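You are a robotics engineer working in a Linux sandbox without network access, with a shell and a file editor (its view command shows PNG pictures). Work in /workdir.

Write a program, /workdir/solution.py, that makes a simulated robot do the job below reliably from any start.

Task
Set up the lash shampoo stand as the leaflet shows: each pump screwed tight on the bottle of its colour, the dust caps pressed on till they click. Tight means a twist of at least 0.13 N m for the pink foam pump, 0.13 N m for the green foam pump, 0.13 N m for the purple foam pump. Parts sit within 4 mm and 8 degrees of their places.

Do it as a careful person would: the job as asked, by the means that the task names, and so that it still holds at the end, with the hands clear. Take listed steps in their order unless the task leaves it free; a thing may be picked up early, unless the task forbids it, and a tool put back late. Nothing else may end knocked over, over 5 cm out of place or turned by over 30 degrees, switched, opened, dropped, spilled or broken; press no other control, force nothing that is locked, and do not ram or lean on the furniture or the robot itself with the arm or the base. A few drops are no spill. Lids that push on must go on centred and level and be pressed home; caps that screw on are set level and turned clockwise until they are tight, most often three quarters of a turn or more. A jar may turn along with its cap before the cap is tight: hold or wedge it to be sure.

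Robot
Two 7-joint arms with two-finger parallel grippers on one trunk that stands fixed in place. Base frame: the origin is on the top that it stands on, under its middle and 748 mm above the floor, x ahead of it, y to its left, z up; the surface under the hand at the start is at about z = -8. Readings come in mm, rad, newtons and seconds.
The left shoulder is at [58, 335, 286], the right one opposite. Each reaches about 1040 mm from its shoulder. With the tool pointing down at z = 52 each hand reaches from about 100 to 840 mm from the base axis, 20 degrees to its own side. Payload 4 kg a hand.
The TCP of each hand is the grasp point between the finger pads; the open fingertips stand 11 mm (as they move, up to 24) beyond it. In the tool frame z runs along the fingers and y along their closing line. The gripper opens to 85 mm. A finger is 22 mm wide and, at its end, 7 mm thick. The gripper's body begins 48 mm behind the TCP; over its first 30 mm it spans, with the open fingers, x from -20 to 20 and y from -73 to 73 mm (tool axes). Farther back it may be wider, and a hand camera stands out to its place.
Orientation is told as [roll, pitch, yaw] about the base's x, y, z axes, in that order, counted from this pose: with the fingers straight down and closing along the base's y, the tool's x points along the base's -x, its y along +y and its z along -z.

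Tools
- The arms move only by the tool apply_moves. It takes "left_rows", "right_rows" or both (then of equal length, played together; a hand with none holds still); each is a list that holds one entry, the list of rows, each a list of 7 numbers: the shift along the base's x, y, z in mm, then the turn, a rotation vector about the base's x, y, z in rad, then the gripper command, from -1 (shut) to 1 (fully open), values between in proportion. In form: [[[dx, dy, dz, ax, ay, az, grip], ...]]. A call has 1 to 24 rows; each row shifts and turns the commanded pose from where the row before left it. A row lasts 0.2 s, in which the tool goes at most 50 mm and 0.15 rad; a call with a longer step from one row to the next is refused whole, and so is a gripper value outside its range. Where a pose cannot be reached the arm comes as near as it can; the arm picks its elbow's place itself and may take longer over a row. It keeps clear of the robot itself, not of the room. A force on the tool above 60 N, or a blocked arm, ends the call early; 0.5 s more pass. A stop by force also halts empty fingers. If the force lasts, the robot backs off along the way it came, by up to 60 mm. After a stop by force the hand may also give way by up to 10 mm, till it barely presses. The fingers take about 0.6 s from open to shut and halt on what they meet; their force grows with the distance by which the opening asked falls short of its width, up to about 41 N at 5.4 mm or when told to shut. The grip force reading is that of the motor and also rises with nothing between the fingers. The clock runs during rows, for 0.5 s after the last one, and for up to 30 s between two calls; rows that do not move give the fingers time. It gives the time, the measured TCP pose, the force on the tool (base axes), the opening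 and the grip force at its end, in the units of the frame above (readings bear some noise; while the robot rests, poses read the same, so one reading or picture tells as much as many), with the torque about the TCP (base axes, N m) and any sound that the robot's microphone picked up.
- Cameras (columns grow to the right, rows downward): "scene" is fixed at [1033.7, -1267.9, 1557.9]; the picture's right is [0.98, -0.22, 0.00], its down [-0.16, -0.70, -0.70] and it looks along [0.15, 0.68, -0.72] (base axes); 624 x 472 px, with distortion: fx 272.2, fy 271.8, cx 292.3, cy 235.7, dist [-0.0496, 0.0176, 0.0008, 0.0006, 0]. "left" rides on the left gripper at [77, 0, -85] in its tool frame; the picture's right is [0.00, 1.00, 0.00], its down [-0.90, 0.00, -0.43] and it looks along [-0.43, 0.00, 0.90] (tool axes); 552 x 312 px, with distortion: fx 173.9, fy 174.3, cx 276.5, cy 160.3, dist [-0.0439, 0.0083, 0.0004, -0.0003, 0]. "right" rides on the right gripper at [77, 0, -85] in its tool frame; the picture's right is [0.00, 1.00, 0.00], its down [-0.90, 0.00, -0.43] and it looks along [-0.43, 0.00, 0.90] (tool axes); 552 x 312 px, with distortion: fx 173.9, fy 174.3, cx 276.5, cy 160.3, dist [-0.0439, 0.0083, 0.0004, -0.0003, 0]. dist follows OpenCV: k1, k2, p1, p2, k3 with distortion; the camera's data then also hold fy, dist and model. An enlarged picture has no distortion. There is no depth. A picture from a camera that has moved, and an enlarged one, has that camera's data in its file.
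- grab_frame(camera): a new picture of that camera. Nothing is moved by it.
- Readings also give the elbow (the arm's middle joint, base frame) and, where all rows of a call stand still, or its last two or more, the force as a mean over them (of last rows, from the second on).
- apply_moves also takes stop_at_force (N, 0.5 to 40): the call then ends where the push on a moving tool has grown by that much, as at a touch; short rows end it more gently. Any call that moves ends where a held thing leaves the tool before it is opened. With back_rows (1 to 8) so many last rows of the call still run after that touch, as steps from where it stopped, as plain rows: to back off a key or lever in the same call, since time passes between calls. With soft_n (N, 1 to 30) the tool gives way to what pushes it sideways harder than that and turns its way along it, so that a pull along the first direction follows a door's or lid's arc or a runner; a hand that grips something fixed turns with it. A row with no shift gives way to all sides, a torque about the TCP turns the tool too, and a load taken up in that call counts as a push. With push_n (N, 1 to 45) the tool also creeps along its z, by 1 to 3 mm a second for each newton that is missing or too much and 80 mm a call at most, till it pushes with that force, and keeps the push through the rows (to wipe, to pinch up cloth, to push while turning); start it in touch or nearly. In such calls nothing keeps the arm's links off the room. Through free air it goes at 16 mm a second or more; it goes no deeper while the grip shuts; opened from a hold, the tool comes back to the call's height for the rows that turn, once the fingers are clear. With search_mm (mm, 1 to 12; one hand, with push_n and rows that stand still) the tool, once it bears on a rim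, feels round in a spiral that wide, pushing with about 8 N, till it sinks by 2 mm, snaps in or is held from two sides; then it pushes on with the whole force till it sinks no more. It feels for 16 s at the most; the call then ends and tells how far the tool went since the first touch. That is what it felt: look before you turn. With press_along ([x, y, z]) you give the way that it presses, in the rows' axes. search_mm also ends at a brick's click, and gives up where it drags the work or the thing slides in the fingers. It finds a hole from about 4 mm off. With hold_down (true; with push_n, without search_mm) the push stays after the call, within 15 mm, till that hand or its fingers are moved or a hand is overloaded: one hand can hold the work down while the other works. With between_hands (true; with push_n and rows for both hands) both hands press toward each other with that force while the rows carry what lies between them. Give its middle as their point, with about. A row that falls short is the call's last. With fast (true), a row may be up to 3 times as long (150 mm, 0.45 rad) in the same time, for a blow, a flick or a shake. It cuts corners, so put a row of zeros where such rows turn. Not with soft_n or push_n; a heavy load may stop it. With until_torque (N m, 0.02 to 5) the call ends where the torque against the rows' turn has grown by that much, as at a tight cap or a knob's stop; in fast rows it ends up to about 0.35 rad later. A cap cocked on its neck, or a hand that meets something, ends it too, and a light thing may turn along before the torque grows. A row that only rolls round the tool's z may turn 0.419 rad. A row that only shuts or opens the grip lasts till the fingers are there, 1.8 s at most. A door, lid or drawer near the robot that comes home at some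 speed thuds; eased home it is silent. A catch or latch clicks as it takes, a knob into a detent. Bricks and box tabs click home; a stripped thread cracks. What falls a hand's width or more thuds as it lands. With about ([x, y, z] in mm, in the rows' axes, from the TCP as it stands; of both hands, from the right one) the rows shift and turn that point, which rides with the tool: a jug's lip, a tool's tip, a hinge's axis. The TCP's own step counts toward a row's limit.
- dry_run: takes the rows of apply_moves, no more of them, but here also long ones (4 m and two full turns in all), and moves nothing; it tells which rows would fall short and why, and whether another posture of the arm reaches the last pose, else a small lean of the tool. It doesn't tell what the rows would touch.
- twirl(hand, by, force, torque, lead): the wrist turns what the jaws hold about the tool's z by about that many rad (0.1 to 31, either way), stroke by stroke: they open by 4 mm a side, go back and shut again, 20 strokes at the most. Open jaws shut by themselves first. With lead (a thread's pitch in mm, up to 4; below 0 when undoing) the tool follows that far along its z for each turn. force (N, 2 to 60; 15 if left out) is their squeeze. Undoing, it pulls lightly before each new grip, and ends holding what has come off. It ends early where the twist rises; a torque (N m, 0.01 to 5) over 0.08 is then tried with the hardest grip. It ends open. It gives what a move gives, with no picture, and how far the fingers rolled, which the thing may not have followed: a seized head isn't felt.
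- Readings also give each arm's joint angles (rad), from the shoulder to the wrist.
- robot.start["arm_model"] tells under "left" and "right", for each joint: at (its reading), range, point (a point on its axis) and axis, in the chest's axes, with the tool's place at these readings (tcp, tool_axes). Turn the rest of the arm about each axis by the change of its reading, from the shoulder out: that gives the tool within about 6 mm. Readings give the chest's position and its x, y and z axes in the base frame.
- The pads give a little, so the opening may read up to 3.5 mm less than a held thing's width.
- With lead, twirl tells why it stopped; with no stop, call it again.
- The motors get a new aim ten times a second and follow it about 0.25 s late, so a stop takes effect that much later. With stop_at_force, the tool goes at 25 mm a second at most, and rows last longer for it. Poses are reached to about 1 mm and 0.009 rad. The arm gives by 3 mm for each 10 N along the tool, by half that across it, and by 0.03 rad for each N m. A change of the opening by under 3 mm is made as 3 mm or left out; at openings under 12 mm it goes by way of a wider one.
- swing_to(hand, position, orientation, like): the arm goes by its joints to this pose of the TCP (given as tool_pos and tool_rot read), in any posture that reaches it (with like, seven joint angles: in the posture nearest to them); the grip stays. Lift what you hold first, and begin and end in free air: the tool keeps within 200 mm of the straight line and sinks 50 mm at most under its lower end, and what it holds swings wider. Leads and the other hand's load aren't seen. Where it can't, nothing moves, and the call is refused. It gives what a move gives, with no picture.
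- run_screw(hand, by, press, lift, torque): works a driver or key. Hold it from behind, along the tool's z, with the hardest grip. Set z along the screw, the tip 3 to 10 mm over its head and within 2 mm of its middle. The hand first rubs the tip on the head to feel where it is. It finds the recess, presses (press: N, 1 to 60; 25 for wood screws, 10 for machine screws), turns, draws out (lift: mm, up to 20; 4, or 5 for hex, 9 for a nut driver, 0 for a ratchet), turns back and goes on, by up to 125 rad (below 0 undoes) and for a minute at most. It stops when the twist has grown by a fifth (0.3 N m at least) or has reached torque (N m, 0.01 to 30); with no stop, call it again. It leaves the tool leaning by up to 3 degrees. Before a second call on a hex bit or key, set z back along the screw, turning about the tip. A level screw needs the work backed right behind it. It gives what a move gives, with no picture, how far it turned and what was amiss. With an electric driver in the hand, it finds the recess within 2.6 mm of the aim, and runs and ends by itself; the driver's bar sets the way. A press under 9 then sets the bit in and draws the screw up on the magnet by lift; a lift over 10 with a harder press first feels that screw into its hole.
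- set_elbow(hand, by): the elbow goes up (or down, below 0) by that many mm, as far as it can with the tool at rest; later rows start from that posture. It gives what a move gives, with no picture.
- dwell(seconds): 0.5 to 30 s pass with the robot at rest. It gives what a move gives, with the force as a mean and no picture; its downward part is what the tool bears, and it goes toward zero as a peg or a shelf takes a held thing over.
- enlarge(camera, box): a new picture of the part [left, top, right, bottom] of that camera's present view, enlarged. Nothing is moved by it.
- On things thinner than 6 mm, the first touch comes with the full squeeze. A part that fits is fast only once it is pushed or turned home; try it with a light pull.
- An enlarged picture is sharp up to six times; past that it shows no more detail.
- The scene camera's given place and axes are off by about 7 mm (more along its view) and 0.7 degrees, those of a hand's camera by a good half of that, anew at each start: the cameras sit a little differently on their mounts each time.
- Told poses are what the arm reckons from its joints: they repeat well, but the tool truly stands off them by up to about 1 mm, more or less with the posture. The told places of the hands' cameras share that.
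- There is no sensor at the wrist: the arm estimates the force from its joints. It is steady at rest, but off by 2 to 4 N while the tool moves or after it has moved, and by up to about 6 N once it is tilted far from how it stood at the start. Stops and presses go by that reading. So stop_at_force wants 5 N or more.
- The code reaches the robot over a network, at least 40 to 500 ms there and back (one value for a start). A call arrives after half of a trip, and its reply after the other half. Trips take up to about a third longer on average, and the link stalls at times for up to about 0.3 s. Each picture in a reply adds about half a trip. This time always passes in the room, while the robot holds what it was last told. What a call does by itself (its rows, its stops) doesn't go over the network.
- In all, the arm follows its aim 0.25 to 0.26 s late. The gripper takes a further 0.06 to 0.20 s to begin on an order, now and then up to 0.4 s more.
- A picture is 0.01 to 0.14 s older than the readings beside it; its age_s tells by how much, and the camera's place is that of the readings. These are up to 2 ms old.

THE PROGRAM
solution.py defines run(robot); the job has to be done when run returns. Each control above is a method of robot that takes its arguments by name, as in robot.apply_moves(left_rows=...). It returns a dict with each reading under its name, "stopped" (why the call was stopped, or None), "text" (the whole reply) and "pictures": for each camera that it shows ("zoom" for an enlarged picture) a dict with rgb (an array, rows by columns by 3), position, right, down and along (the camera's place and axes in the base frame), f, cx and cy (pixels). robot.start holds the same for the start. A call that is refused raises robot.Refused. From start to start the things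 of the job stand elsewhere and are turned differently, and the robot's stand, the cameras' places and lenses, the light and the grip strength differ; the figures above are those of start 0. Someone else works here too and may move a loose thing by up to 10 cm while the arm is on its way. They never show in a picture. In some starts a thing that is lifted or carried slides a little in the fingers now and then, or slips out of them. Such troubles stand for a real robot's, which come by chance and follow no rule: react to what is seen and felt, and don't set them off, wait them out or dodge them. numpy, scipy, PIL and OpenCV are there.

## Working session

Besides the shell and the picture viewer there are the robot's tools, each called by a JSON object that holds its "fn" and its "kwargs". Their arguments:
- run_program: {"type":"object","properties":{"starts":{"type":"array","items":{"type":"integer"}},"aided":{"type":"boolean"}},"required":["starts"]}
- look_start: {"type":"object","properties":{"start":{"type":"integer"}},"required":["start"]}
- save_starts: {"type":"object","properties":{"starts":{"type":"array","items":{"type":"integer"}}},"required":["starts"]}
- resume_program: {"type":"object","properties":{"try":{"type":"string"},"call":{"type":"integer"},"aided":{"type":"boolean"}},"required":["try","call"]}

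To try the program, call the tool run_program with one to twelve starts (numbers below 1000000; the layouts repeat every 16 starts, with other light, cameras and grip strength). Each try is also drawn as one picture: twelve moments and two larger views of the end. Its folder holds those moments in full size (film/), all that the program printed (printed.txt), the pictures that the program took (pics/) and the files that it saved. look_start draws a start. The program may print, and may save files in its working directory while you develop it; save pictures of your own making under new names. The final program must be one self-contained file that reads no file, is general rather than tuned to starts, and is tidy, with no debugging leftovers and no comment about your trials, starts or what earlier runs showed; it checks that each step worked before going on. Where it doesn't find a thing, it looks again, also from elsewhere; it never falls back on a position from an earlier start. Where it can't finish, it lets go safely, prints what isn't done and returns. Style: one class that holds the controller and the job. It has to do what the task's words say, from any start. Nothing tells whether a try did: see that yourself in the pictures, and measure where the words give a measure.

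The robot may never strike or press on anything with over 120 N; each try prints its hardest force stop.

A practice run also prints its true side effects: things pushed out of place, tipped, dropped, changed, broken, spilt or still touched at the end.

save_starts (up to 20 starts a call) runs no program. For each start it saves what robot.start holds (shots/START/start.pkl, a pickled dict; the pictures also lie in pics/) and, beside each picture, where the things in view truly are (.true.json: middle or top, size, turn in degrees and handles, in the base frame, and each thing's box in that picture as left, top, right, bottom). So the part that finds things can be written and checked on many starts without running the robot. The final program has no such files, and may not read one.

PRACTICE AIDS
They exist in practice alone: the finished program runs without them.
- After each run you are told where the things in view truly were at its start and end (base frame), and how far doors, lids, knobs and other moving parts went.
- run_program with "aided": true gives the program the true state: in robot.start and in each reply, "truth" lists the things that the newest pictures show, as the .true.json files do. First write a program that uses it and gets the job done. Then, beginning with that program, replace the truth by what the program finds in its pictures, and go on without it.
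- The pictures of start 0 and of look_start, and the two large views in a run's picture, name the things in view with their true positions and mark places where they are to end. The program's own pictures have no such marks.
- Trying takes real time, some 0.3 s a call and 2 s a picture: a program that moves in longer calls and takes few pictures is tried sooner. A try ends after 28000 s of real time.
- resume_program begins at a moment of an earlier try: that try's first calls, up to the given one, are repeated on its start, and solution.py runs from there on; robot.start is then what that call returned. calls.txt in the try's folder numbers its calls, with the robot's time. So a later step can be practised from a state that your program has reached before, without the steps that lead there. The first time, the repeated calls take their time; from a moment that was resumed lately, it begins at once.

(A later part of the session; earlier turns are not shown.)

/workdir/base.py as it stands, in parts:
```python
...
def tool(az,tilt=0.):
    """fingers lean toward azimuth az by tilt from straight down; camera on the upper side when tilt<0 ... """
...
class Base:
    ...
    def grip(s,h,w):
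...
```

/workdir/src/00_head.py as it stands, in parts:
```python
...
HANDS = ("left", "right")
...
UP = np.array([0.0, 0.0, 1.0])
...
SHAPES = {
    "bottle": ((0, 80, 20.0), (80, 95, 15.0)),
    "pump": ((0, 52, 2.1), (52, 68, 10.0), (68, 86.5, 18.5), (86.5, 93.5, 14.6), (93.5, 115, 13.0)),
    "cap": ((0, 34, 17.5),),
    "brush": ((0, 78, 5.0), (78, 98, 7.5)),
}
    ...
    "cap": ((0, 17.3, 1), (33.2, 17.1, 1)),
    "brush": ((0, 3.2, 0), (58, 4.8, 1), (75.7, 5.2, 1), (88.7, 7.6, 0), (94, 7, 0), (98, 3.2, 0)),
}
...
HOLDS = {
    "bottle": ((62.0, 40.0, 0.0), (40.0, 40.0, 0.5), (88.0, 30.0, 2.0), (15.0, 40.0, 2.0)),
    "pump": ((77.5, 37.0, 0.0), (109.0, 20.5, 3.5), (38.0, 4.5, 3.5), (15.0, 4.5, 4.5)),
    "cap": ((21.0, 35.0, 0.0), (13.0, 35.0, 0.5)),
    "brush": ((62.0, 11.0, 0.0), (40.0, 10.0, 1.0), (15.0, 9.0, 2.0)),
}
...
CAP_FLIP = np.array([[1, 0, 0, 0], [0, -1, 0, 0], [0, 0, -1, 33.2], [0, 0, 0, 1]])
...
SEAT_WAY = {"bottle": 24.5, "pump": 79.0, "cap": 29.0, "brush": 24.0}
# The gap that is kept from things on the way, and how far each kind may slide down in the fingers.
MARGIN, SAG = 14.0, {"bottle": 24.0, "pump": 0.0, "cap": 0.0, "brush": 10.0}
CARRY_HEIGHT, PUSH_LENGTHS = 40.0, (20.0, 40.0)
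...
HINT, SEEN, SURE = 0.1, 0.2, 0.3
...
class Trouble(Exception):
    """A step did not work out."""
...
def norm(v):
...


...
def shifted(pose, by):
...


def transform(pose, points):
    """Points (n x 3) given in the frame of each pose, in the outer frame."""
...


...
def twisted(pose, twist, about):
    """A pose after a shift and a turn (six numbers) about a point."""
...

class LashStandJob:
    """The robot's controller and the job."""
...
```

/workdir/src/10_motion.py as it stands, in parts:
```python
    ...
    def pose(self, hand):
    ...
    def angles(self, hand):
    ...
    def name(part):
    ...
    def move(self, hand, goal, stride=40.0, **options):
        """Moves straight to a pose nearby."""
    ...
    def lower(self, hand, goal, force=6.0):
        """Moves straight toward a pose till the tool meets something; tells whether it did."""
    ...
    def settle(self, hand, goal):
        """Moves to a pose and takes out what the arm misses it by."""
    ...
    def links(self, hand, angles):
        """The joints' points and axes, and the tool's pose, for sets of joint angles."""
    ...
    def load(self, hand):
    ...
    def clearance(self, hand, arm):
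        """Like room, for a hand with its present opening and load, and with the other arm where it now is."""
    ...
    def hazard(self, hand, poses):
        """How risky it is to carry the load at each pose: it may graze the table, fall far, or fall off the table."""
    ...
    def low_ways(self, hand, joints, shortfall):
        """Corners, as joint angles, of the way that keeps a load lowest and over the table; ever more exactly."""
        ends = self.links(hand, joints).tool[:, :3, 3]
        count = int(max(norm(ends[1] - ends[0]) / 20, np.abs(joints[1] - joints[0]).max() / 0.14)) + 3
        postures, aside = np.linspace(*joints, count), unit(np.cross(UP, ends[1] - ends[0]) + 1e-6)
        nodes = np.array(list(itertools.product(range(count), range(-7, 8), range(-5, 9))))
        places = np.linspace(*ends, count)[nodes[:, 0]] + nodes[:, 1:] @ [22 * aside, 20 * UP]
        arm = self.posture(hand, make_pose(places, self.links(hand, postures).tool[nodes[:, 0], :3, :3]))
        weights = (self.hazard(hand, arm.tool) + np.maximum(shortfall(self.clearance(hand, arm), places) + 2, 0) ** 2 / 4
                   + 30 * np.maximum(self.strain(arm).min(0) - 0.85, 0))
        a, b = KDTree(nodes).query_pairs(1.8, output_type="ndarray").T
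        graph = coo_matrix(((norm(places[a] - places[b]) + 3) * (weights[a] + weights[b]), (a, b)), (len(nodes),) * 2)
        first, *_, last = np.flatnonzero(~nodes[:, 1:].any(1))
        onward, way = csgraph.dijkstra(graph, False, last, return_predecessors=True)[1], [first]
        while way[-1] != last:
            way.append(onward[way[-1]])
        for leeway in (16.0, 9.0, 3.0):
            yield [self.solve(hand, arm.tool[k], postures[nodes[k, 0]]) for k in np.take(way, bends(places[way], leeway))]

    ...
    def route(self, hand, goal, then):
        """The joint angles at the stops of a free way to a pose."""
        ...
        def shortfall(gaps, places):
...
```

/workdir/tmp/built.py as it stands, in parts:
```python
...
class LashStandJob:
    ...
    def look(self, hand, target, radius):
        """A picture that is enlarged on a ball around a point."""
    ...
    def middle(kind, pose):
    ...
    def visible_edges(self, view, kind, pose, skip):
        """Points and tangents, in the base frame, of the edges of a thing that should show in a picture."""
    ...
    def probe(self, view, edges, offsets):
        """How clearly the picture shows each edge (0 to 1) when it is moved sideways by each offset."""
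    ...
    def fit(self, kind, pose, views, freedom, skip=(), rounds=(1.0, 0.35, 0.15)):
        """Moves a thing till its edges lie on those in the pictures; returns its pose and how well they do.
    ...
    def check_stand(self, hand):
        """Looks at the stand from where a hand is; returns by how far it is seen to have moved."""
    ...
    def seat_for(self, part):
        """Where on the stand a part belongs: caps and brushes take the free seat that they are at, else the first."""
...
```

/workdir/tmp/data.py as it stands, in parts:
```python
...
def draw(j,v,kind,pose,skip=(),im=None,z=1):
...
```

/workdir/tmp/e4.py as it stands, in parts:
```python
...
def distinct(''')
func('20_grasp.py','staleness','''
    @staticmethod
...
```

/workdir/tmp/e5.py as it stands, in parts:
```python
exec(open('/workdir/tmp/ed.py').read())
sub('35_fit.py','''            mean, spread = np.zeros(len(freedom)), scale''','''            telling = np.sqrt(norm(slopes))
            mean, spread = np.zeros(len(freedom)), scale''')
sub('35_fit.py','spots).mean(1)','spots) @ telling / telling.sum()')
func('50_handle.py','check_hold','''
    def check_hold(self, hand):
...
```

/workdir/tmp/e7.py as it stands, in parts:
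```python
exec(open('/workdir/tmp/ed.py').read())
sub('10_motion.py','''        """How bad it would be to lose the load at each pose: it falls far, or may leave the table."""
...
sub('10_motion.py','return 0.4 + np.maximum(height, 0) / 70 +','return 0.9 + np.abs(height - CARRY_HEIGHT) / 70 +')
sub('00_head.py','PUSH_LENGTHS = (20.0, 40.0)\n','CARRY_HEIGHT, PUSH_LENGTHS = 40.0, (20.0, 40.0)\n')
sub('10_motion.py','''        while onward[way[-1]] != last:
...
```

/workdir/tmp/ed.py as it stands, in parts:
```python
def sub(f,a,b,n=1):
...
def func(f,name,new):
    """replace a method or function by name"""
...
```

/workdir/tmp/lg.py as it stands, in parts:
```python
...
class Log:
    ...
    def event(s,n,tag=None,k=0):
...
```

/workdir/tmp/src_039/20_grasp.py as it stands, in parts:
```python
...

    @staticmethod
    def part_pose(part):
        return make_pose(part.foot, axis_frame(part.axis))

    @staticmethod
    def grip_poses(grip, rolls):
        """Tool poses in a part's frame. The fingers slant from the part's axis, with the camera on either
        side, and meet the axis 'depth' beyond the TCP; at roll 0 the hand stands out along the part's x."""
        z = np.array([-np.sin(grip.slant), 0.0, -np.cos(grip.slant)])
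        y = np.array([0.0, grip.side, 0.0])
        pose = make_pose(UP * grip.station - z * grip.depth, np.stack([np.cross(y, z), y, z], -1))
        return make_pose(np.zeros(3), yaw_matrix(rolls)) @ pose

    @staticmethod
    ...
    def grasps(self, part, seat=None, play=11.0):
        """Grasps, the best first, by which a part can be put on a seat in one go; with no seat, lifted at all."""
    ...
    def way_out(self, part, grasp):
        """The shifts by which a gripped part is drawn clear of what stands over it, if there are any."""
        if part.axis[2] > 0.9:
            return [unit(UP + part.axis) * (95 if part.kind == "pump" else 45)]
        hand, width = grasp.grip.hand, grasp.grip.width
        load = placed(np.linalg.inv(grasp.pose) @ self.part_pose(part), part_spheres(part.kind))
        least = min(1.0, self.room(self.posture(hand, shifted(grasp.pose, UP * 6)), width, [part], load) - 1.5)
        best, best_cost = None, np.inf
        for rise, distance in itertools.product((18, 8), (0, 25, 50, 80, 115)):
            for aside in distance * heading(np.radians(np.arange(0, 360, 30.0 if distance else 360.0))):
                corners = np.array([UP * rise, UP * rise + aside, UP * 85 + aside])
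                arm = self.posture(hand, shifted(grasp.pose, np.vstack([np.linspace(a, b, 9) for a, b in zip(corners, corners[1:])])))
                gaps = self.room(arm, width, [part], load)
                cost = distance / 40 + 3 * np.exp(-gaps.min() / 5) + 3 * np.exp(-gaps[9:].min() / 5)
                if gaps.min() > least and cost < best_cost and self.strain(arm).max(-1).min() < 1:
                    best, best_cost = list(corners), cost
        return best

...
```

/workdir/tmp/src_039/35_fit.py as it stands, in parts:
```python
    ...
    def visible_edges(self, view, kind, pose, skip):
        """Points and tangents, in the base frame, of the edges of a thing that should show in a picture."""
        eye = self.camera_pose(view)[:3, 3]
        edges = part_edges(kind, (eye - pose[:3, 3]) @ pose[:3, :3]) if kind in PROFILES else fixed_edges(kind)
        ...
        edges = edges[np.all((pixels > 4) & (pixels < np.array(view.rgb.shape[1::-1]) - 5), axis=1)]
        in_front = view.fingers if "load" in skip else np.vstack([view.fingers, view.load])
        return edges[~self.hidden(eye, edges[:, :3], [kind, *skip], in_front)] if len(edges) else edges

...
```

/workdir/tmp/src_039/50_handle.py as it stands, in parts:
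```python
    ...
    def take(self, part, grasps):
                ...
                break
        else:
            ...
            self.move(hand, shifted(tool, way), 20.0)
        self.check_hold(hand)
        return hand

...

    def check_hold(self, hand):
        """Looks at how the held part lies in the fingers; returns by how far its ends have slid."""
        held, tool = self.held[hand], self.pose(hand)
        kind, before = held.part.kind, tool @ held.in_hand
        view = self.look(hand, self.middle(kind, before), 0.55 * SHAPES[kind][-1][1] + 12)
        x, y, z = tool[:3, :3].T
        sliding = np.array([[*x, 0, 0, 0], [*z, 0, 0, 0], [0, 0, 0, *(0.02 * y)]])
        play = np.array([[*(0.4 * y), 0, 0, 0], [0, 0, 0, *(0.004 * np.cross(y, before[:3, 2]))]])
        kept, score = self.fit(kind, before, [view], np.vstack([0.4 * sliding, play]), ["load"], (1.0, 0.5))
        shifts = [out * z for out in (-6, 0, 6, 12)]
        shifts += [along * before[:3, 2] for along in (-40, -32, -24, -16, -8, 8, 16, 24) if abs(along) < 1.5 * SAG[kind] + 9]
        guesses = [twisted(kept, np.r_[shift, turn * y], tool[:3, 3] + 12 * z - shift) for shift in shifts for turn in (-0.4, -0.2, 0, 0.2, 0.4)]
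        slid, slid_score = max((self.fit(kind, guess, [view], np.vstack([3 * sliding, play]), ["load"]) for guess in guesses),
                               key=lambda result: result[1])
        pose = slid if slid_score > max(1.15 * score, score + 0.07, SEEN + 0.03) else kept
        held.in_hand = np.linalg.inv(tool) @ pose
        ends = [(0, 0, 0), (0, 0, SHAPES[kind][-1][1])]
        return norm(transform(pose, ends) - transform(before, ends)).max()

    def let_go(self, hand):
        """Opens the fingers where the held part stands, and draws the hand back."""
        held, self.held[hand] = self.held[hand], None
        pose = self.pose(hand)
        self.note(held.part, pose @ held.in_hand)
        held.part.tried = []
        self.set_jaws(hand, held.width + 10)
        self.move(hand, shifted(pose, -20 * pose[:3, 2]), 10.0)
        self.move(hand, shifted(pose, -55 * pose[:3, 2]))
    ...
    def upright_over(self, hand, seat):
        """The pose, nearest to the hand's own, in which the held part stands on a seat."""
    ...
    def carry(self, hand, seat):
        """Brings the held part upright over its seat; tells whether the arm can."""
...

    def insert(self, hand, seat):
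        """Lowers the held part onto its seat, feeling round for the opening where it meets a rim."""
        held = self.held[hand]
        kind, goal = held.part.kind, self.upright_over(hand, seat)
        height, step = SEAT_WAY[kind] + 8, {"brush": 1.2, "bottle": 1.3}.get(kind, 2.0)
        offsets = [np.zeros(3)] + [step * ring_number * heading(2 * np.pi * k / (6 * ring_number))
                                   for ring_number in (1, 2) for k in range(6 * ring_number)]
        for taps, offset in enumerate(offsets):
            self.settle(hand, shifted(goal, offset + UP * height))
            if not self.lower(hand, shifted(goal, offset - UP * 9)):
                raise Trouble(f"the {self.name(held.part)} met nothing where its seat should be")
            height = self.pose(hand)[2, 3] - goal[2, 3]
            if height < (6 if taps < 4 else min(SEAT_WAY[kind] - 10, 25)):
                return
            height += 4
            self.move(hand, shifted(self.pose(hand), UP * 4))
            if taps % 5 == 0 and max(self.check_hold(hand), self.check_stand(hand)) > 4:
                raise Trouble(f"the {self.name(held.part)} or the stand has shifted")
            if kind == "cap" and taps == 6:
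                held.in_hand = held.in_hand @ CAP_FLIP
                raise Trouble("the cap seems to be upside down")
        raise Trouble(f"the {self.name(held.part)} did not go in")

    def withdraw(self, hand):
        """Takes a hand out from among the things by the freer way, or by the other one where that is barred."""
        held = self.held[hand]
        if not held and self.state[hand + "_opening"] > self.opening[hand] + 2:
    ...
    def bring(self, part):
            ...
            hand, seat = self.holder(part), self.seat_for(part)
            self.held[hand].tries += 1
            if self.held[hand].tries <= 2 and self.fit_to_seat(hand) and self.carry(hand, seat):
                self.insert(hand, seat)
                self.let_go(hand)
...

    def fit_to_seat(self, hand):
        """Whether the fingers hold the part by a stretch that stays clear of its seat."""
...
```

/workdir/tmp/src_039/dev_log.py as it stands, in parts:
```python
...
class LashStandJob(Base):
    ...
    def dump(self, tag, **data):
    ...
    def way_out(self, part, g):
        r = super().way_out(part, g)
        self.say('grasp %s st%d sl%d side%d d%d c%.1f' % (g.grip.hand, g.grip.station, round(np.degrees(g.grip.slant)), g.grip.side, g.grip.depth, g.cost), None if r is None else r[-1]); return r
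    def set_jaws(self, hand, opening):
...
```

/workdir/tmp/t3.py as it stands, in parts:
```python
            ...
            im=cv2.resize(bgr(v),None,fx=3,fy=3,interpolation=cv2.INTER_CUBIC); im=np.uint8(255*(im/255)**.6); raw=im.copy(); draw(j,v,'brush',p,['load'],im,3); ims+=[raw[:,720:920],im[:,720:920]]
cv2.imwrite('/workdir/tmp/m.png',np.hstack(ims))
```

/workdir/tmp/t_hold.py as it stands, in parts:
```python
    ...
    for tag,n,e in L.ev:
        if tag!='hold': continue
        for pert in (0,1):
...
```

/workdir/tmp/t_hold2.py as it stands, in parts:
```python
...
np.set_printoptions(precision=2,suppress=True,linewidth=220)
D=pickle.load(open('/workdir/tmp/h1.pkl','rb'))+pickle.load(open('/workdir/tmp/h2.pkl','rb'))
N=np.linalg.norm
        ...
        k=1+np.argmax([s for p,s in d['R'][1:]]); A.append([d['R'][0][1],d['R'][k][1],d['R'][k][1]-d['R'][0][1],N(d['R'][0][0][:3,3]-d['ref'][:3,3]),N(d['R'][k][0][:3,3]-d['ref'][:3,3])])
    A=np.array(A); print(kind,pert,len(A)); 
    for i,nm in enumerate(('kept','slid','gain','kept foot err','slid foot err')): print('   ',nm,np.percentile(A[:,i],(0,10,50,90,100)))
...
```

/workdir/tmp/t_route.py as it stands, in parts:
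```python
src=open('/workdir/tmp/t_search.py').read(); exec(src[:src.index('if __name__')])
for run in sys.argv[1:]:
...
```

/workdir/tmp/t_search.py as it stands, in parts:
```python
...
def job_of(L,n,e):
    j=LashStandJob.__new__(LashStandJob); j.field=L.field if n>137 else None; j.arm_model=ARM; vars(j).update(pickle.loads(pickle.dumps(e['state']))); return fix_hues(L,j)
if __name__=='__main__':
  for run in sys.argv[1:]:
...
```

```bash
cd /workdir; cat > tmp/t_route2.py <<'EOF'
src=open('/workdir/tmp/t_search.py').read(); exec(src[:src.index('if __name__')])
for run,N in (('037_start101',353),('037_start101',812),('037_start109',647),('037_start110',445),('037_start110',606)):
    L=Log(run); H=[(n,e) for tag,n,e in L.ev if tag=='hold']
    for (n,e),(n2,e2) in zip(H,H[1:]):
        if n!=N: continue
        hand=e['hand']; j=job_of(L,n,e); k=job_of(L,n2,e2); goal=k.pose(hand); lw=j.low_ways
        def spy(hand,joints,shortfall):
            print(run,n,'joints',joints[0],joints[1])
            for c in lw(hand,joints,shortfall):
                S=[joints[0],*c,joints[1]]
                arm=j.links(hand,np.vstack([np.linspace(a,b,10) for a,b in zip(S,S[1:])])); P=arm.tool[:,:3,3]; g=j.clearance(hand,arm); s=shortfall(g,P)
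                print('   ',len(c),'short',s.reshape(-1,10).max(1).round(),'z',P[::10,2].round(),'haz',(j.hazard(hand,arm.tool[1:])@norm(np.diff(P,axis=0))/100).round(1))
                yield c
        j.low_ways=spy; S=[j.angles(hand)]+j.route(hand,goal,[])
        arm=j.links(hand,np.vstack([np.linspace(a,b,10) for a,b in zip(S,S[1:])])); P=arm.tool[:,:3,3]; print('   chosen haz',(j.hazard(hand,arm.tool[1:])@norm(np.diff(P,axis=0))/100).round(1))
EOF
python3 tmp/t_route2.py
```

```text
037_start101 353 joints [ 0.26  0.89 -0.56  2.01  0.32 -0.5   0.38] [ 0.71  0.91 -0.53  1.05  1.03  1.02  1.87]
    4 short [-20. -10.   7.  -3.   9.] z [112. 100. 135. 135. 178.] haz 5.1
    7 short [-40. -20. -10. -10.  -1.  -2.  -3.   9.] z [112. 100. 100. 135. 143. 119. 135. 178.] haz 5.4
    10 short [-40. -20. -13.  -7. -10.  -1.  -2.  -3.  -3.  -5.   9.] z [112. 100. 100. 107. 135. 143. 119. 135. 143. 170. 178.] haz 5.4
   chosen haz 7.9
037_start101 812 joints [ 0.26  0.89 -0.57  2.01  0.31 -0.49  0.39] [ 0.33  0.69 -0.67  1.57  1.15  0.7   1.92]
    1 short [-25.   9.] z [110. 157.] haz 3.4
    1 short [-25.   9.] z [110. 157.] haz 3.4
    1 short [-25.   9.] z [110. 157.] haz 3.4
   chosen haz 8.1
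037_start109 647 joints [ 0.18  1.21 -0.45  0.94 -0.7   0.83  1.73] [-0.01  0.97 -0.5   0.9  -0.18  1.47 -1.33]
    7 short [-18. -14.  -8.  -1.   5.  -2.   1.   1.] z [117.  68.  76.  95. 110. 134. 153. 201.] haz 4.5
    7 short [-18. -14.  -8.  -1.   5.  -2.   1.   1.] z [117.  68.  76.  95. 110. 134. 153. 201.] haz 4.5
    7 short [-18. -14.  -8.  -1.   5.  -2.   1.   1.] z [117.  68.  76.  95. 110. 134. 153. 201.] haz 4.5
   chosen haz 5.3
037_start110 445 joints [-0.99  0.79 -0.8   2.24  0.7  -0.21  0.33] [-0.01  0.84 -0.57  1.38 -0.36  1.25 -1.15]
    7 short [-26. -29.  -3.  -4.   4. -12.  -3.   9.] z [114. 194. 222. 143. 152. 104. 125. 174.] haz 11.8
    12 short [-26. -27. -27. -29. -11. -11.  -6.  -4.   4. -12. -12.  -3.   9.] z [114. 134. 154. 194. 222. 206. 191. 143. 152. 104. 125. 149. 174.] haz 12.3
    13 short [-26. -27. -27. -34. -29. -11. -11.  -6.  -4.   4. -12. -12.  -3.   9.] z [114. 134. 154. 194. 218. 222. 206. 191. 143. 152. 104. 125. 149. 174.] haz 12.5
   chosen haz 11.3
037_start110 606 joints [ 0.27  1.08 -0.46  0.79  0.67  1.33  0.99] [ 0.04  1.25 -0.45  1.   -0.77  1.63  2.18]
    4 short [ -6.  -3.  -9. -17.  12.] z [117.  72.  82. 101. 116.] haz 3.9
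    6 short [-26.  -6.  -3.  -9. -17.  -5.   9.] z [117.  87.  72.  82. 101. 116. 165.] haz 4.1
    6 short [-26.  -6.  -3.  -9. -17.  -5.   9.] z [117.  87.  72.  82. 101. 116. 165.] haz 4.1
   chosen haz 10.1
```

```bash
cd /workdir; sed -i 's/places) + 2, 0) \*\* 2 \/ 4/places) + 7, 0) ** 2 \/ 12/' src/10_motion.py; python3 tmp/t_route.py 037_start111 037_start101 037_start109 037_start110 > tmp/o1.txt; awk '{print $3,$6,$11,$13,$17,"|",$21,$26,$28,$32}' tmp/o1.txt | column -c 200
```

```text
bash: column: command not found
```

```bash
cd /workdir; awk '{print $3,$6,$11,$13,$17,"|",$21,$26,$28,$32}' tmp/o1.txt | paste - - -
```

```text
bottle 4 65 88 14 | 2 70 70 14	bottle 7 58 92 12 | 4 170 225 14	bottle 4 77 89 14 | 2 70 71 14
bottle 6 63 86 13 | 1 61 69 12	bottle 7 68 89 13 | 3 121 131 8	pump 6 52 90 17 | 2 85 90 15
pump 5 91 125 14 | 4 160 210 15	pump 1 63 91 21 | 1 63 91 21	pump 2 60 72 36 | 2 60 72 36
pump 3 78 117 9 | 3 78 117 9	pump 6 47 92 17 | 2 90 93 11	pump 4 117 129 14 | 3 147 210 14
cap 3 108 160 13 | 2 132 149 14	cap 7 80 148 12 | 3 156 179 13	cap 8 65 148 10 | 2 139 148 13
brush 4 54 56 11 | 3 82 86 11	brush 6 56 76 13 | 3 84 89 13	bottle 4 64 84 13 | 1 62 69 12
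bottle 6 62 86 13 | 3 161 189 13	bottle 1 62 70 13 | 1 62 70 13	pump 8 90 141 12 | 2 94 116 8
pump 1 66 85 30 | 1 66 85 30	pump 5 83 132 12 | 2 141 172 14	pump 2 71 116 -21 | 2 90 116 -21
pump 1 70 91 28 | 1 70 91 28	pump 8 74 133 14 | 1 112 121 12	cap 4 109 160 17 | 2 128 151 17
cap 6 79 156 14 | 2 137 150 14	cap 9 69 163 14 | 2 139 149 13	brush 7 49 76 11 | 3 149 177 11
brush 9 51 76 11 | 4 152 180 11	bottle 3 67 84 15 | 2 70 72 15	bottle 3 67 86 14 | 2 70 70 14
bottle 8 64 89 14 | 3 163 191 14	pump 10 69 118 14 | 2 90 118 10	pump 3 133 175 13 | 3 133 175 13
pump 5 87 102 13 | 3 115 124 25	pump 2 61 73 38 | 2 61 73 38	pump 4 151 194 15 | 4 151 194 15
cap 4 83 149 15 | 1 109 149 12	cap 5 90 150 14 | 2 132 150 16	cap 5 71 160 15 | 1 104 149 11
brush 7 50 76 11 | 3 145 176 11	brush 1 55 56 13 | 1 55 56 13	
```

```bash
cd /workdir; cat > tmp/e8.py <<'EOF'
exec(open('/workdir/tmp/ed.py').read())
sub('20_grasp.py','best, best_cost = list(corners), cost','best, best_cost = [*corners[:2], UP * (CARRY_HEIGHT + 10) + aside], cost')
func('50_handle.py','check_hold','''
    def check_hold(self, hand):
        """Looks at how the held part lies in the fingers; returns by how far its ends have slid."""
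        held, tool = self.held[hand], self.pose(hand)
        kind, before = held.part.kind, tool @ held.in_hand
        view = self.look(hand, self.middle(kind, before), 0.55 * SHAPES[kind][-1][1] + 12)
        along, hinge = before[:3, 2], tool[:3, 1]
        across, pivot = np.cross(hinge, along), before[:3, 3] + self.held_station(hand) * along
        give = 0.15 if kind == "brush" else 1.0
        sliding = np.array([[*along, 0, 0, 0], [*(give * across), 0, 0, 0],
                            0.02 * np.r_[np.cross(hinge, self.middle(kind, before) - pivot), hinge]])
        play = np.array([[*(0.4 * hinge), 0, 0, 0], [0, 0, 0, *(0.004 * across)]])
        kept, score = self.fit(kind, before, [view], np.vstack([0.4 * sliding, play]), ["load"], (1.0, 0.5))
        shifts = [give * out * tool[:3, 2] for out in (-6, 0, 6, 12)]
        shifts += [slide * along for slide in (-40, -32, -24, -16, -8, 8, 16, 24) if abs(slide) < 1.5 * SAG[kind] + 9]
        guesses = [twisted(kept, np.r_[shift, turn * hinge], pivot - shift) for shift in shifts for turn in (-0.4, -0.2, 0, 0.2, 0.4)]
        slid, slid_score = max((self.fit(kind, guess, [view], np.vstack([3 * sliding, play]), ["load"]) for guess in guesses),
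                               key=lambda result: result[1])
        pose = slid if slid_score > max(1.15 * score, score + 0.07, SEEN) else kept
        held.in_hand = np.linalg.inv(tool) @ pose
        ends = [(0, 0, 0), (0, 0, SHAPES[kind][-1][1])]
        return norm(transform(pose, ends) - transform(before, ends)).max()

    def held_station(self, hand):
        """The station of the held part that lies between the pads."""
        return transform(np.linalg.inv(self.held[hand].in_hand), [(0, 0, 12)])[0, 2]
''')
func('50_handle.py','fit_to_seat','')
sub('50_handle.py','''            self.held[hand].tries += 1
            if self.held[hand].tries <= 2 and self.fit_to_seat(hand) and self.carry(hand, seat):''','''            self.held[hand].tries += 1
            well_held = abs(self.held_station(hand) - HOLDS[part.kind][0][0]) < 20
            if self.held[hand].tries <= 2 and well_held and self.carry(hand, seat):''')
EOF
python3 tmp/e8.py; sed -i "s/if tag!='hold': continue/if tag!='hold' or e['state']['held'][e['hand']].part.kind not in os.environ.get('KIND','bottle pump cap brush'): continue/" tmp/t_hold.py
R=($(ls runs | grep -E '^03[457]_')); echo ${#R[@]}
(KIND=brush python3 tmp/t_hold.py tmp/h1.pkl ${R[@]:0:13} & KIND=brush python3 tmp/t_hold.py tmp/h2.pkl ${R[@]:13}; wait) 2>&1 | tail -5; sed -i "s/    A=np.array(A); print/    if not A: continue\n    A=np.array(A); print/" tmp/t_hold2.py; python3 tmp/t_hold2.py
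```

```text
25
brush 0 74
    kept [0.12 0.16 0.22 0.31 0.36]
    slid [0.17 0.21 0.27 0.35 0.39]
    gain [0.   0.02 0.05 0.09 0.11]
    kept foot err [0.04 0.21 0.76 1.7  3.57]
    slid foot err [ 0.07  0.26  2.23 10.63 17.67]
brush 1 74
    kept [0.03 0.07 0.15 0.29 0.32]
    slid [0.14 0.19 0.26 0.35 0.39]
    gain [0.01 0.05 0.11 0.17 0.23]
    kept foot err [ 0.36  2.05  9.98 15.59 19.46]
    slid foot err [ 0.2   0.39  3.24 11.8  21.52]
034_start68 979 brush kept 0.33/1 slid 0.36/3
035_start81 1275 brush kept 0.32/1 slid 0.41/4
035_start92 2247 brush kept 0.25/3 slid 0.28/3
035_start92 2250 brush kept 0.19/33 slid 0.25/50
035_start92 2334 brush kept 0.23/8 slid 0.27/27
035_start92 2338 brush kept 0.32/22 slid 0.30/25
035_start92 2373 brush kept 0.19/5 slid 0.23/5
035_start92 2379 brush kept 0.24/5 slid 0.31/1
035_start92 2387 brush kept 0.27/5 slid 0.30/4
035_start92 2419 brush kept 0.23/5 slid 0.31/5
035_start92 2450 brush kept 0.26/5 slid 0.30/7
035_start92 2482 brush kept 0.28/8 slid 0.29/8
035_start92 2505 brush kept 0.26/9 slid 0.31/3
035_start92 2513 brush kept 0.18/7 slid 0.30/2
035_start92 2545 brush kept 0.26/10 slid 0.29/3
035_start92 2575 brush kept 0.28/11 slid 0.30/11
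035_start92 2608 brush kept 0.27/12 slid 0.29/12
035_start92 2633 brush kept 0.22/14 slid 0.27/12
035_start92 2660 brush kept 0.09/11 slid 0.27/6
035_start92 2666 brush kept 0.12/10 slid 0.30/1
035_start92 2673 brush kept 0.09/12 slid 0.32/3
035_start92 2678 brush kept 0.15/3 slid 0.26/5
035_start92 2685 brush kept 0.22/5 slid 0.29/5
035_start92 2717 brush kept 0.26/4 slid 0.30/2
```

```bash
cd /workdir; cat > tmp/v1.py <<'EOF'
src=open('/workdir/tmp/t_search.py').read(); exec(src[:src.index('if __name__')])
D=pickle.load(open('/workdir/tmp/h1.pkl','rb'))+pickle.load(open('/workdir/tmp/h2.pkl','rb'))
ims=[]
for d in D:
    if d['pert'] or d['e0']>3: continue
    k=1+np.argmax([s for p,s in d['R'][1:]]); err=norm(d['R'][k][0][:3,3]-d['ref'][:3,3])
    if err>7 and len(ims)<6 and d['R'][k][1]-d['R'][0][1]>0.06:
        L=Log(d['run']); e=L.event(d['n'],'hold'); j=job_of(L,d['n'],e); v=L.view(e['views'][0])
        im=draw(j,v,'brush',d['R'][k][0],['load']); im2=draw(j,v,'brush',d['R'][0][0],['load'])
        loc=np.linalg.inv(d['ref'])@d['R'][k][0]
        print(d['run'],d['n'],err,d['R'][0][1],d['R'][k][1],'slant',np.degrees(np.arccos(-v.tool[:3,2]@d['ref'][:3,2])).round(),(np.linalg.inv(v.tool)@d['ref'])[:3,2],loc[:3,3],loc[:3,2],im.shape)
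        w=im.shape[1]; ims.append(np.hstack([im2[:,w//3:2*w//3],im[:,w//3:2*w//3]]))
h=min(i.shape[0] for i in ims); w=min(i.shape[1] for i in ims); ims=[i[:h,:w] for i in ims]
cv2.imwrite('/workdir/tmp/m.png',np.vstack([np.hstack(ims[:3]),np.hstack(ims[3:6])]))
EOF
python3 tmp/v1.py
```

```text
034_start65 1335 10.535384990477558 0.27608766348038977 0.3524750045692152 slant 12.0 [-0.21 -0.   -0.98] [10.52  0.32 -0.42] [-0.19  0.    0.98] (315, 552, 3)
034_start65 1370 11.776049288121381 0.2421547054527331 0.31566523185295625 slant 24.0 [-0.41  0.   -0.91] [-11.78  -0.12   0.05] [ 0.21 -0.01  0.98] (315, 552, 3)
035_start81 1346 10.523509056686542 0.26819720749688597 0.3636768534084155 slant 26.0 [-0.43  0.   -0.9 ] [-10.51   0.23   0.43] [ 0.16 -0.    0.99] (315, 552, 3)
035_start92 2181 11.326322665386714 0.27321503608201025 0.336677906911278 slant 24.0 [-0.41  0.   -0.91] [-11.3    0.64   0.38] [ 0.17 -0.01  0.98] (315, 552, 3)
035_start94 1228 11.638744007357129 0.16462663014124473 0.25474011932273083 slant 81.0 [ 0.99 -0.   -0.15] [-11.63   0.25  -0.25] [ 0.16 -0.01  0.99] (315, 552, 3)
037_start102 954 9.933574866288826 0.27014813350283656 0.34362999225478713 slant 23.0 [-0.39 -0.   -0.92] [-9.87 -0.78 -0.86] [ 0.19 -0.    0.98] (315, 552, 3)
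```

View /workdir/tmp/m.png

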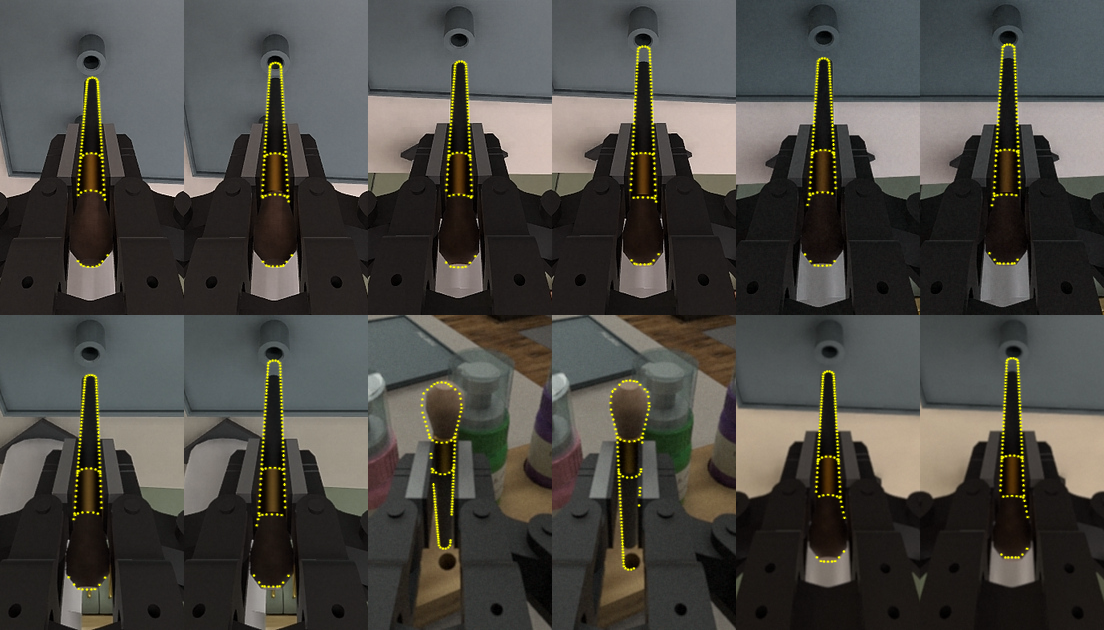

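```bash
cd /workdir; cat > tmp/v2.py <<'EOF'
src=open('/workdir/tmp/t_search.py').read(); exec(src[:src.index('if __name__')])
D=pickle.load(open('/workdir/tmp/h1.pkl','rb'))+pickle.load(open('/workdir/tmp/h2.pkl','rb'))
A={}; offs=np.linspace(-2,2,41); last=None; keep=[]
for d in D:
    if d['pert'] or d['e0']>3: continue
    if d['run']!=last: L=Log(d['run']); last=d['run']
    e=L.event(d['n'],'hold'); j=job_of(L,d['n'],e); v=L.view(e['views'][0]); pose=d['R'][0][0]
    keep.append((d['run'],d['n'],e,v,d['ref']))
    E=j.visible_edges(v,'brush',pose,['load']); T,N=j.probe(v,E,offs)
    loc=transform(np.linalg.inv(pose),E[:,:3]); nl=N@pose[:3,:3]; tl=E[:,3:]@pose[:3,:3]
    for p,n,t,row in zip(loc,nl,tl,T):
        side=abs(t[2])>.5
        if side: key=('side',int(p[2]//8*8)); s=np.sign(n[:2]@p[:2])
        elif abs(n[1])<0.6: key=('ring',round(p[2])); s=np.sign(n[2])
        else: continue
        A.setdefault(key,[]).append(row if s>0 else row[::-1])
for k in sorted(A):
    m=np.mean(A[k],0); print(k,len(A[k]),'peak at %.1f  h %.2f  at0 %.2f'%(offs[m.argmax()],m.max(),m[20]))
pickle.dump(keep,open('/workdir/tmp/brush_holds.pkl','wb'))
EOF
python3 tmp/v2.py
```

```text
('ring', 0) 232 peak at 0.0  h 0.74  at0 0.74
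('ring', 58) 269 peak at 0.0  h 0.52  at0 0.52
('ring', 76) 286 peak at 0.0  h 0.44  at0 0.44
('ring', 89) 1 peak at -0.2  h 0.99  at0 0.72
('ring', 94) 171 peak at 0.0  h 0.66  at0 0.66
('ring', 98) 148 peak at 0.0  h 0.46  at0 0.46
('side', 0) 384 peak at 0.6  h 0.64  at0 0.34
('side', 8) 386 peak at 0.5  h 0.66  at0 0.43
('side', 16) 390 peak at 0.2  h 0.59  at0 0.55
('side', 24) 396 peak at 0.1  h 0.53  at0 0.52
('side', 32) 396 peak at 0.0  h 0.47  at0 0.47
('side', 40) 401 peak at 2.0  h 0.66  at0 0.26
('side', 48) 408 peak at 2.0  h 0.75  at0 0.59
('side', 56) 421 peak at -2.0  h 0.90  at0 0.78
('side', 64) 350 peak at -2.0  h 0.71  at0 0.58
('side', 72) 352 peak at -0.2  h 0.42  at0 0.37
('side', 80) 118 peak at 0.1  h 0.66  at0 0.64
('side', 88) 80 peak at 0.1  h 0.62  at0 0.62
('side', 96) 64 peak at 0.1  h 0.67  at0 0.67
```

```bash
cd /workdir; cat > tmp/t_bh.py <<'EOF'
src=open('/workdir/tmp/t_search.py').read(); exec(src[:src.index('if __name__')])
K=pickle.load(open('/workdir/tmp/brush_holds.pkl','rb')); rng=np.random.default_rng(1); pert=int(sys.argv[1]); A=[]
for run,n,e,v,ref in K:
    j=LashStandJob.__new__(LashStandJob); j.field=None; j.arm_model=ARM; vars(j).update(pickle.loads(pickle.dumps(e['state'])))
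    hand=e['hand']; held=j.held[hand]; tool=v.tool
    if pert:
        tw=np.r_[rng.uniform(2,10)*ref[:3,2],0,0,0] if pert==1 else np.r_[0,0,0,rng.choice([-1,1])*rng.uniform(.1,.25)*tool[:3,1]]
        held.in_hand=np.linalg.inv(tool)@twisted(ref,tw,tool[:3,3]+10*tool[:3,2]); held.in_hand[1,3]=0
    R=[]; f=j.fit; j.fit=lambda *a,**k: R.append(f(*a,**k)) or R[-1]; j.look=lambda *a: v
    j.check_hold(hand); k=1+np.argmax([s for p,s in R[1:]]); lat=lambda p: norm((np.linalg.inv(ref)@p)[:2,3])
    A.append([R[0][1],R[k][1],R[k][1]-R[0][1],lat(R[0][0]),lat(R[k][0]),lat(tool@held.in_hand),abs((np.linalg.inv(ref)@tool@held.in_hand)[2,3])])
A=np.array(A); print('pert',pert)
for i,nm in enumerate(('kept','slid','gain','kept lat err','slid lat err','final lat','final along')): print('   ',nm,np.percentile(A[:,i],(0,10,50,75,90,100)))
EOF
cat > tmp/e9.py <<'EOF'
exec(open('/workdir/tmp/ed.py').read())
sub('00_head.py','"brush": ((0, 3.2, 0), (58, 4.8, 1),','"brush": ((0, 3.2, 0), (1.5, 3.9, 0), (36, 4.2, 0), (58, 4.8, 1),')
sub('35_fit.py','''        in_front = view.fingers if''','''        edges = edges[np.all(cdist(edges[:, :3], view.fingers[:, :3]) > view.fingers[:, 3] + 2.5, axis=1)]
        in_front = view.fingers if''')
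EOF
python3 tmp/e9.py; python3 tmp/t_bh.py 0 > tmp/o0 & sleep 2; python3 tmp/t_bh.py 1 > tmp/o1; wait; python3 tmp/t_bh.py 2; cat tmp/o0 tmp/o1
```

```text
pert 2
    kept [0.   0.05 0.16 0.25 0.31 0.42]
    slid [0.18 0.21 0.29 0.39 0.42 0.46]
    gain [0.   0.06 0.14 0.18 0.22 0.27]
    kept lat err [ 4.38  6.47  9.88 11.86 13.34 17.44]
    slid lat err [0.08 0.25 1.09 3.6  6.61 9.87]
    final lat [ 0.08  0.28  2.03  5.34  8.7  15.17]
    final along [0.01 0.07 0.7  2.27 3.57 9.8 ]
pert 0
    kept [0.11 0.15 0.24 0.38 0.41 0.44]
    slid [0.17 0.22 0.3  0.39 0.42 0.46]
    gain [-0.04 -0.01  0.05  0.07  0.1   0.18]
    kept lat err [0.02 0.23 0.62 0.82 1.26 2.8 ]
    slid lat err [ 0.07  0.28  1.51  3.28  6.44 11.61]
    final lat [ 0.02  0.22  0.7   1.33  3.14 11.61]
    final along [0.   0.1  0.37 1.16 3.77 6.14]
pert 1
    kept [0.04 0.07 0.16 0.29 0.33 0.38]
    slid [0.14 0.2  0.29 0.39 0.42 0.46]
    gain [0.01 0.07 0.12 0.16 0.18 0.27]
    kept lat err [0.03 0.29 0.99 1.28 1.5  1.97]
    slid lat err [ 0.04  0.25  1.51  4.28  6.88 12.44]
    final lat [ 0.03  0.25  1.24  2.96  5.93 12.44]
    final along [ 0.    0.11  1.22  3.61  6.19 18.16]
```

```bash
cd /workdir; cat >> tmp/t_bh.py <<'EOF'
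if len(sys.argv)>2:
    G={}
    for (run,n,e,v,ref),a in zip(K,A):
        ax=(np.linalg.inv(v.tool)@ref)[:3,2]; G.setdefault(int(np.round(np.degrees(np.arctan2(ax[0],-ax[2]))/11)*11),[]).append((round(float(a[0]),2),round(float(a[2]),2),round(float(a[4]))))
    for k in sorted(G): print(k,G[k][:12])
EOF
python3 tmp/t_bh.py 0 1 | tail -n +9
```

```text
-22 [(0.34, 0.04, 7), (0.39, 0.01, 0), (0.42, -0.03, 0), (0.4, 0.01, 1), (0.43, -0.02, 0), (0.36, 0.04, 10), (0.38, 0.01, 7), (0.37, 0.02, 2), (0.43, -0.04, 1), (0.4, -0.01, 0), (0.4, 0.0, 0), (0.37, 0.07, 8)]
-11 [(0.37, 0.04, 6), (0.4, 0.01, 0), (0.42, 0.02, 0), (0.44, -0.0, 1), (0.38, -0.0, 0), (0.4, -0.02, 0), (0.4, 0.06, 5), (0.42, 0.02, 5), (0.44, 0.01, 0), (0.4, -0.02, 0), (0.42, -0.02, 0)]
11 [(0.23, 0.05, 1), (0.24, 0.04, 1), (0.24, 0.04, 1), (0.3, 0.03, 1), (0.25, 0.08, 1), (0.27, 0.04, 1), (0.18, 0.06, 1), (0.19, 0.06, 0), (0.19, 0.06, 7), (0.15, 0.08, 1), (0.25, 0.06, 0), (0.22, 0.08, 0)]
22 [(0.14, 0.08, 3), (0.17, 0.04, 1), (0.16, 0.06, 3), (0.2, 0.03, 6), (0.17, 0.05, 2), (0.19, 0.08, 3), (0.17, 0.05, 4), (0.19, 0.05, 3), (0.17, 0.04, 3), (0.18, 0.07, 3), (0.18, 0.08, 4), (0.14, 0.13, 3)]
55 [(0.22, 0.08, 1), (0.23, 0.01, 1)]
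66 [(0.34, 0.04, 1), (0.34, 0.04, 2)]
77 [(0.21, 0.18, 3), (0.18, 0.1, 12), (0.27, 0.1, 1), (0.22, 0.04, 10)]
88 [(0.28, 0.12, 1), (0.35, 0.07, 0)]
```

```bash
cd /workdir; cat > tmp/e10.py <<'EOF'
exec(open('/workdir/tmp/ed.py').read())
sub('50_handle.py','give = 0.15 if kind == "brush" else 1.0','give, proof = (0.15, 0.11) if kind == "brush" else (1.0, 0.07)')
sub('50_handle.py','score + 0.07, SEEN)','score + proof, SEEN)')
sub('00_head.py','"brush": ((62.0, 11.0, 0.0), (40.0, 10.0, 1.0), (15.0, 9.0, 2.0)),','"brush": ((54.0, 10.5, 0.0), (38.0, 9.5, 1.0), (15.0, 9.0, 2.0), (86.0, 15.0, 3.0)),')
func('20_grasp.py','grips','''
    @staticmethod
    def grips(kind, holds, slants, lying, play=11.0, hands=HANDS):
        """The ways for the hands to grip a part at these holds and slants (degrees).

        Fingers that run along a brush pinch its head, and one that points at the camera can't be seen well."""
        for hand, (station, width, reluctance), slant, side in itertools.product(hands, holds, np.radians(slants), (1, -1)):
            depths = (10, 15) if kind == "cap" else (6, 11, 16) if width > 25 else (16, 21) if kind == "pump" else (19, 21, 23, 25)
            awkward = (2.0 * (slant < 0.55) + 0.7 * (side > 0)) * (kind == "brush")
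            for depth in depths if lying else (10 if kind == "cap" else 6,):
                yield Record(hand=hand, station=station, width=width, opening=width + play, slant=slant, side=side,
                             depth=depth, cost=reluctance + awkward + 0.08 * depth + 0.4 * max(depth - 21, 0))
''')
func('50_handle.py','insert','''
    def insert(self, hand, seat):
        """Lowers the held part onto its seat. Where it meets a rim, it feels round for the opening, mostly in
        the direction in which the pads leave the part free to tilt."""
        held = self.held[hand]
        kind, goal = held.part.kind, self.upright_over(hand, seat)
        step, stretch = FEELING[kind]
        cells = sorted(itertools.product(range(-7, 8), range(-2, 3)), key=lambda cell: np.hypot(cell[0] / stretch, cell[1]))
        offsets = np.array(cells[:25]) @ [step * np.cross(goal[:3, 1], UP), 0.75 * step * goal[:3, 1]]
        height = SEAT_WAY[kind] + 8
        for taps, offset in enumerate(offsets):
            self.settle(hand, shifted(goal, offset + UP * height))
            if not self.lower(hand, shifted(goal, offset - UP * 9)):
                raise Trouble(f"the {self.name(held.part)} met nothing where its seat should be")
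            height = self.pose(hand)[2, 3] - goal[2, 3]
            if height < (6 if taps < 4 else min(SEAT_WAY[kind] - 10, 25)):
                return
            height += 4
            self.move(hand, shifted(self.pose(hand), UP * 4))
            if taps % 6 == 0 and max(self.check_hold(hand), self.check_stand(hand)) > 4:
                raise Trouble(f"the {self.name(held.part)} or the stand has shifted")
            if kind == "cap" and taps == 6:
                held.in_hand = held.in_hand @ CAP_FLIP
                raise Trouble("the cap seems to be upside down")
        raise Trouble(f"the {self.name(held.part)} did not go in")
''')
sub('00_head.py','''# The gap that is kept from things''','''# In feeling for a seat: the length of a step, and how much farther the search goes one way than the other.
FEELING = {"bottle": (1.5, 2.0), "pump": (2.5, 2.0), "cap": (2.2, 1.5), "brush": (2.0, 3.5)}
# The gap that is kept from things''')
EOF
python3 tmp/e10.py; cat tmp/t_field.py | head -30; grep -h "grasp .* st62 .* d6" runs/037_*/log.txt runs/034_*/log.txt | tail -5
```

```text
exec(open('/workdir/tmp/data.py').read())
def state(r):
    j=LashStandJob.__new__(LashStandJob); vars(j).update(pickle.load(open(f'/workdir/tmp/st_{r}.pkl','rb'))); return j
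def plan_view(j,z=3):
    H=(j.field.distance<0).sum(2).T*8.
    im=cv2.applyColorMap(np.uint8(np.clip(H*.85,0,255)),cv2.COLORMAP_TURBO); im[H==0]=0; im=cv2.resize(im,None,fx=z,fy=z,interpolation=0)
    px=lambda q:((q[...,:2]-j.field.origin[:2]+4)/8*z).astype(np.int32)
    for pose,half in j.boxes([]):
        q=transform(pose,np.array([(-1,-1,1),(1,-1,1),(1,1,1),(-1,1,1)])*half); cv2.polylines(im,[px(q)],True,(255,255,255),1)
    for p in j.parts:
        if p.foot is not None:
            for s in placed(j.part_pose(p),part_spheres(p.kind)): cv2.circle(im,tuple(int(v) for v in px(s)),int(s[3]/8*z),dict(pink=(180,120,255),green=(0,255,0),purple=(255,0,160)).get(p.colour,(200,200,200)),-1)
    return im[100:]
if __name__=='__main__' and len(sys.argv)==1: mont([plan_view(state(r)) for r in RUNS2[1:]],'/workdir/tmp/m.png',4,0.95)
[139 211s cpu34] grasp left st62 sl0 side1 d6 c0.8 [ 0.  0. 45.]
[174 255s cpu36] grasp left st62 sl24 side1 d6 c1.0 [ 0.  0. 45.]
[210 300s cpu37] grasp left st62 sl34 side1 d6 c3.1 [ 0.  0. 45.]
[989 1418s cpu73] grasp left st62 sl12 side1 d6 c3.0 [ 0.  0. 45.]
[1025 1464s cpu74] grasp left st62 sl24 side1 d6 c2.2 [ 0.  0. 45.]
```

```bash
cd /workdir; sed -i 's/else (19, 21, 23, 25)/else range(19, 28, 2)/' src/20_grasp.py; cat > tmp/t_bplan.py <<'EOF'
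src=open('/workdir/tmp/t_search.py').read(); exec(src[:src.index('if __name__')])
d=lambda g:'%s st%d sl%d side%d d%d c%.1f'%(g.grip.hand[0],g.grip.station,round(np.degrees(g.grip.slant)),g.grip.side,g.grip.depth,g.cost)
for run in sys.argv[1:]:
    L=Log(run); out=[]
    for tag,n,e in L.ev:
        if tag!='attempt' or n<137: continue
        j=job_of(L,n,e); j.dead_ends={h:[] for h in HANDS}
        if not all(p.fast for p in j.parts if p.kind!='brush'): continue
        P=[p for p in j.parts if p.kind=='brush' and not p.fast and p.foot is not None]
        for p in P[:1]:
            G=j.grasps(p,j.seat_for(p)); out.append((d(G[0]) if G else 'None')+' z%.1f'%p.axis[2])
    print(run[4:],out[:4],flush=True)
EOF
R=($(ls runs | grep -E '^03[457]_')); python3 tmp/t_bplan.py ${R[@]}
```

```text
start65 ['r st54 sl34 side-1 d6 c2.5 z1.0', 'r st54 sl34 side-1 d6 c2.8 z1.0']
start66 []
start67 ['l st54 sl34 side1 d6 c3.2 z1.0', 'l st54 sl34 side-1 d6 c2.5 z1.0']
start68 ['r st54 sl34 side-1 d6 c2.4 z1.0', 'r st54 sl34 side-1 d6 c2.6 z1.0']
start69 ['l st54 sl34 side-1 d6 c2.4 z1.0', 'l st54 sl34 side-1 d6 c2.4 z1.0']
start71 ['l st54 sl34 side-1 d6 c2.5 z1.0', 'l st54 sl34 side-1 d6 c2.7 z1.0']
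start72 ['l st54 sl34 side-1 d6 c2.6 z1.0', 'l st54 sl34 side-1 d6 c2.6 z1.0']
start73 ['l st54 sl34 side-1 d6 c2.5 z1.0', 'l st54 sl34 side-1 d6 c2.5 z1.0']
start79 ['l st54 sl44 side-1 d6 c3.6 z1.0', 'l st54 sl34 side-1 d6 c2.8 z1.0']
start80 []
start81 ['r st54 sl34 side-1 d6 c2.5 z1.0', 'r st54 sl34 side-1 d6 c2.5 z1.0', 'r st54 sl34 side-1 d6 c2.8 z1.0']
start82 []
start84 []
start86 []
start88 []
start90 []
start92 ['l st54 sl44 side-1 d6 c2.8 z1.0', 'l st54 sl44 side-1 d6 c2.8 z1.0', 'l st54 sl34 side-1 d6 c2.7 z1.0', 'l st54 sl45 side-1 d25 c9.1 z-0.1']
start94 ['l st54 sl34 side-1 d6 c3.1 z1.0', 'l st54 sl34 side-1 d6 c2.5 z1.0', 'l st54 sl34 side-1 d6 c2.7 z1.0']
start101 ['r st54 sl34 side-1 d6 c2.4 z1.0', 'r st54 sl34 side-1 d6 c2.5 z1.0']
start102 ['l st54 sl34 side-1 d6 c2.5 z1.0', 'l st54 sl34 side-1 d6 c2.5 z1.0']
start107 ['r st54 sl34 side-1 d6 c2.4 z1.0', 'r st54 sl34 side-1 d6 c2.5 z1.0']
start109 ['l st54 sl34 side-1 d6 c2.5 z1.0', 'l st54 sl34 side-1 d6 c2.7 z1.0']
start110 ['l st54 sl34 side-1 d6 c2.5 z1.0', 'l st54 sl34 side-1 d6 c2.6 z1.0']
start111 []
start112 ['l st54 sl34 side-1 d6 c2.5 z1.0', 'l st54 sl34 side-1 d6 c2.6 z1.0']
```

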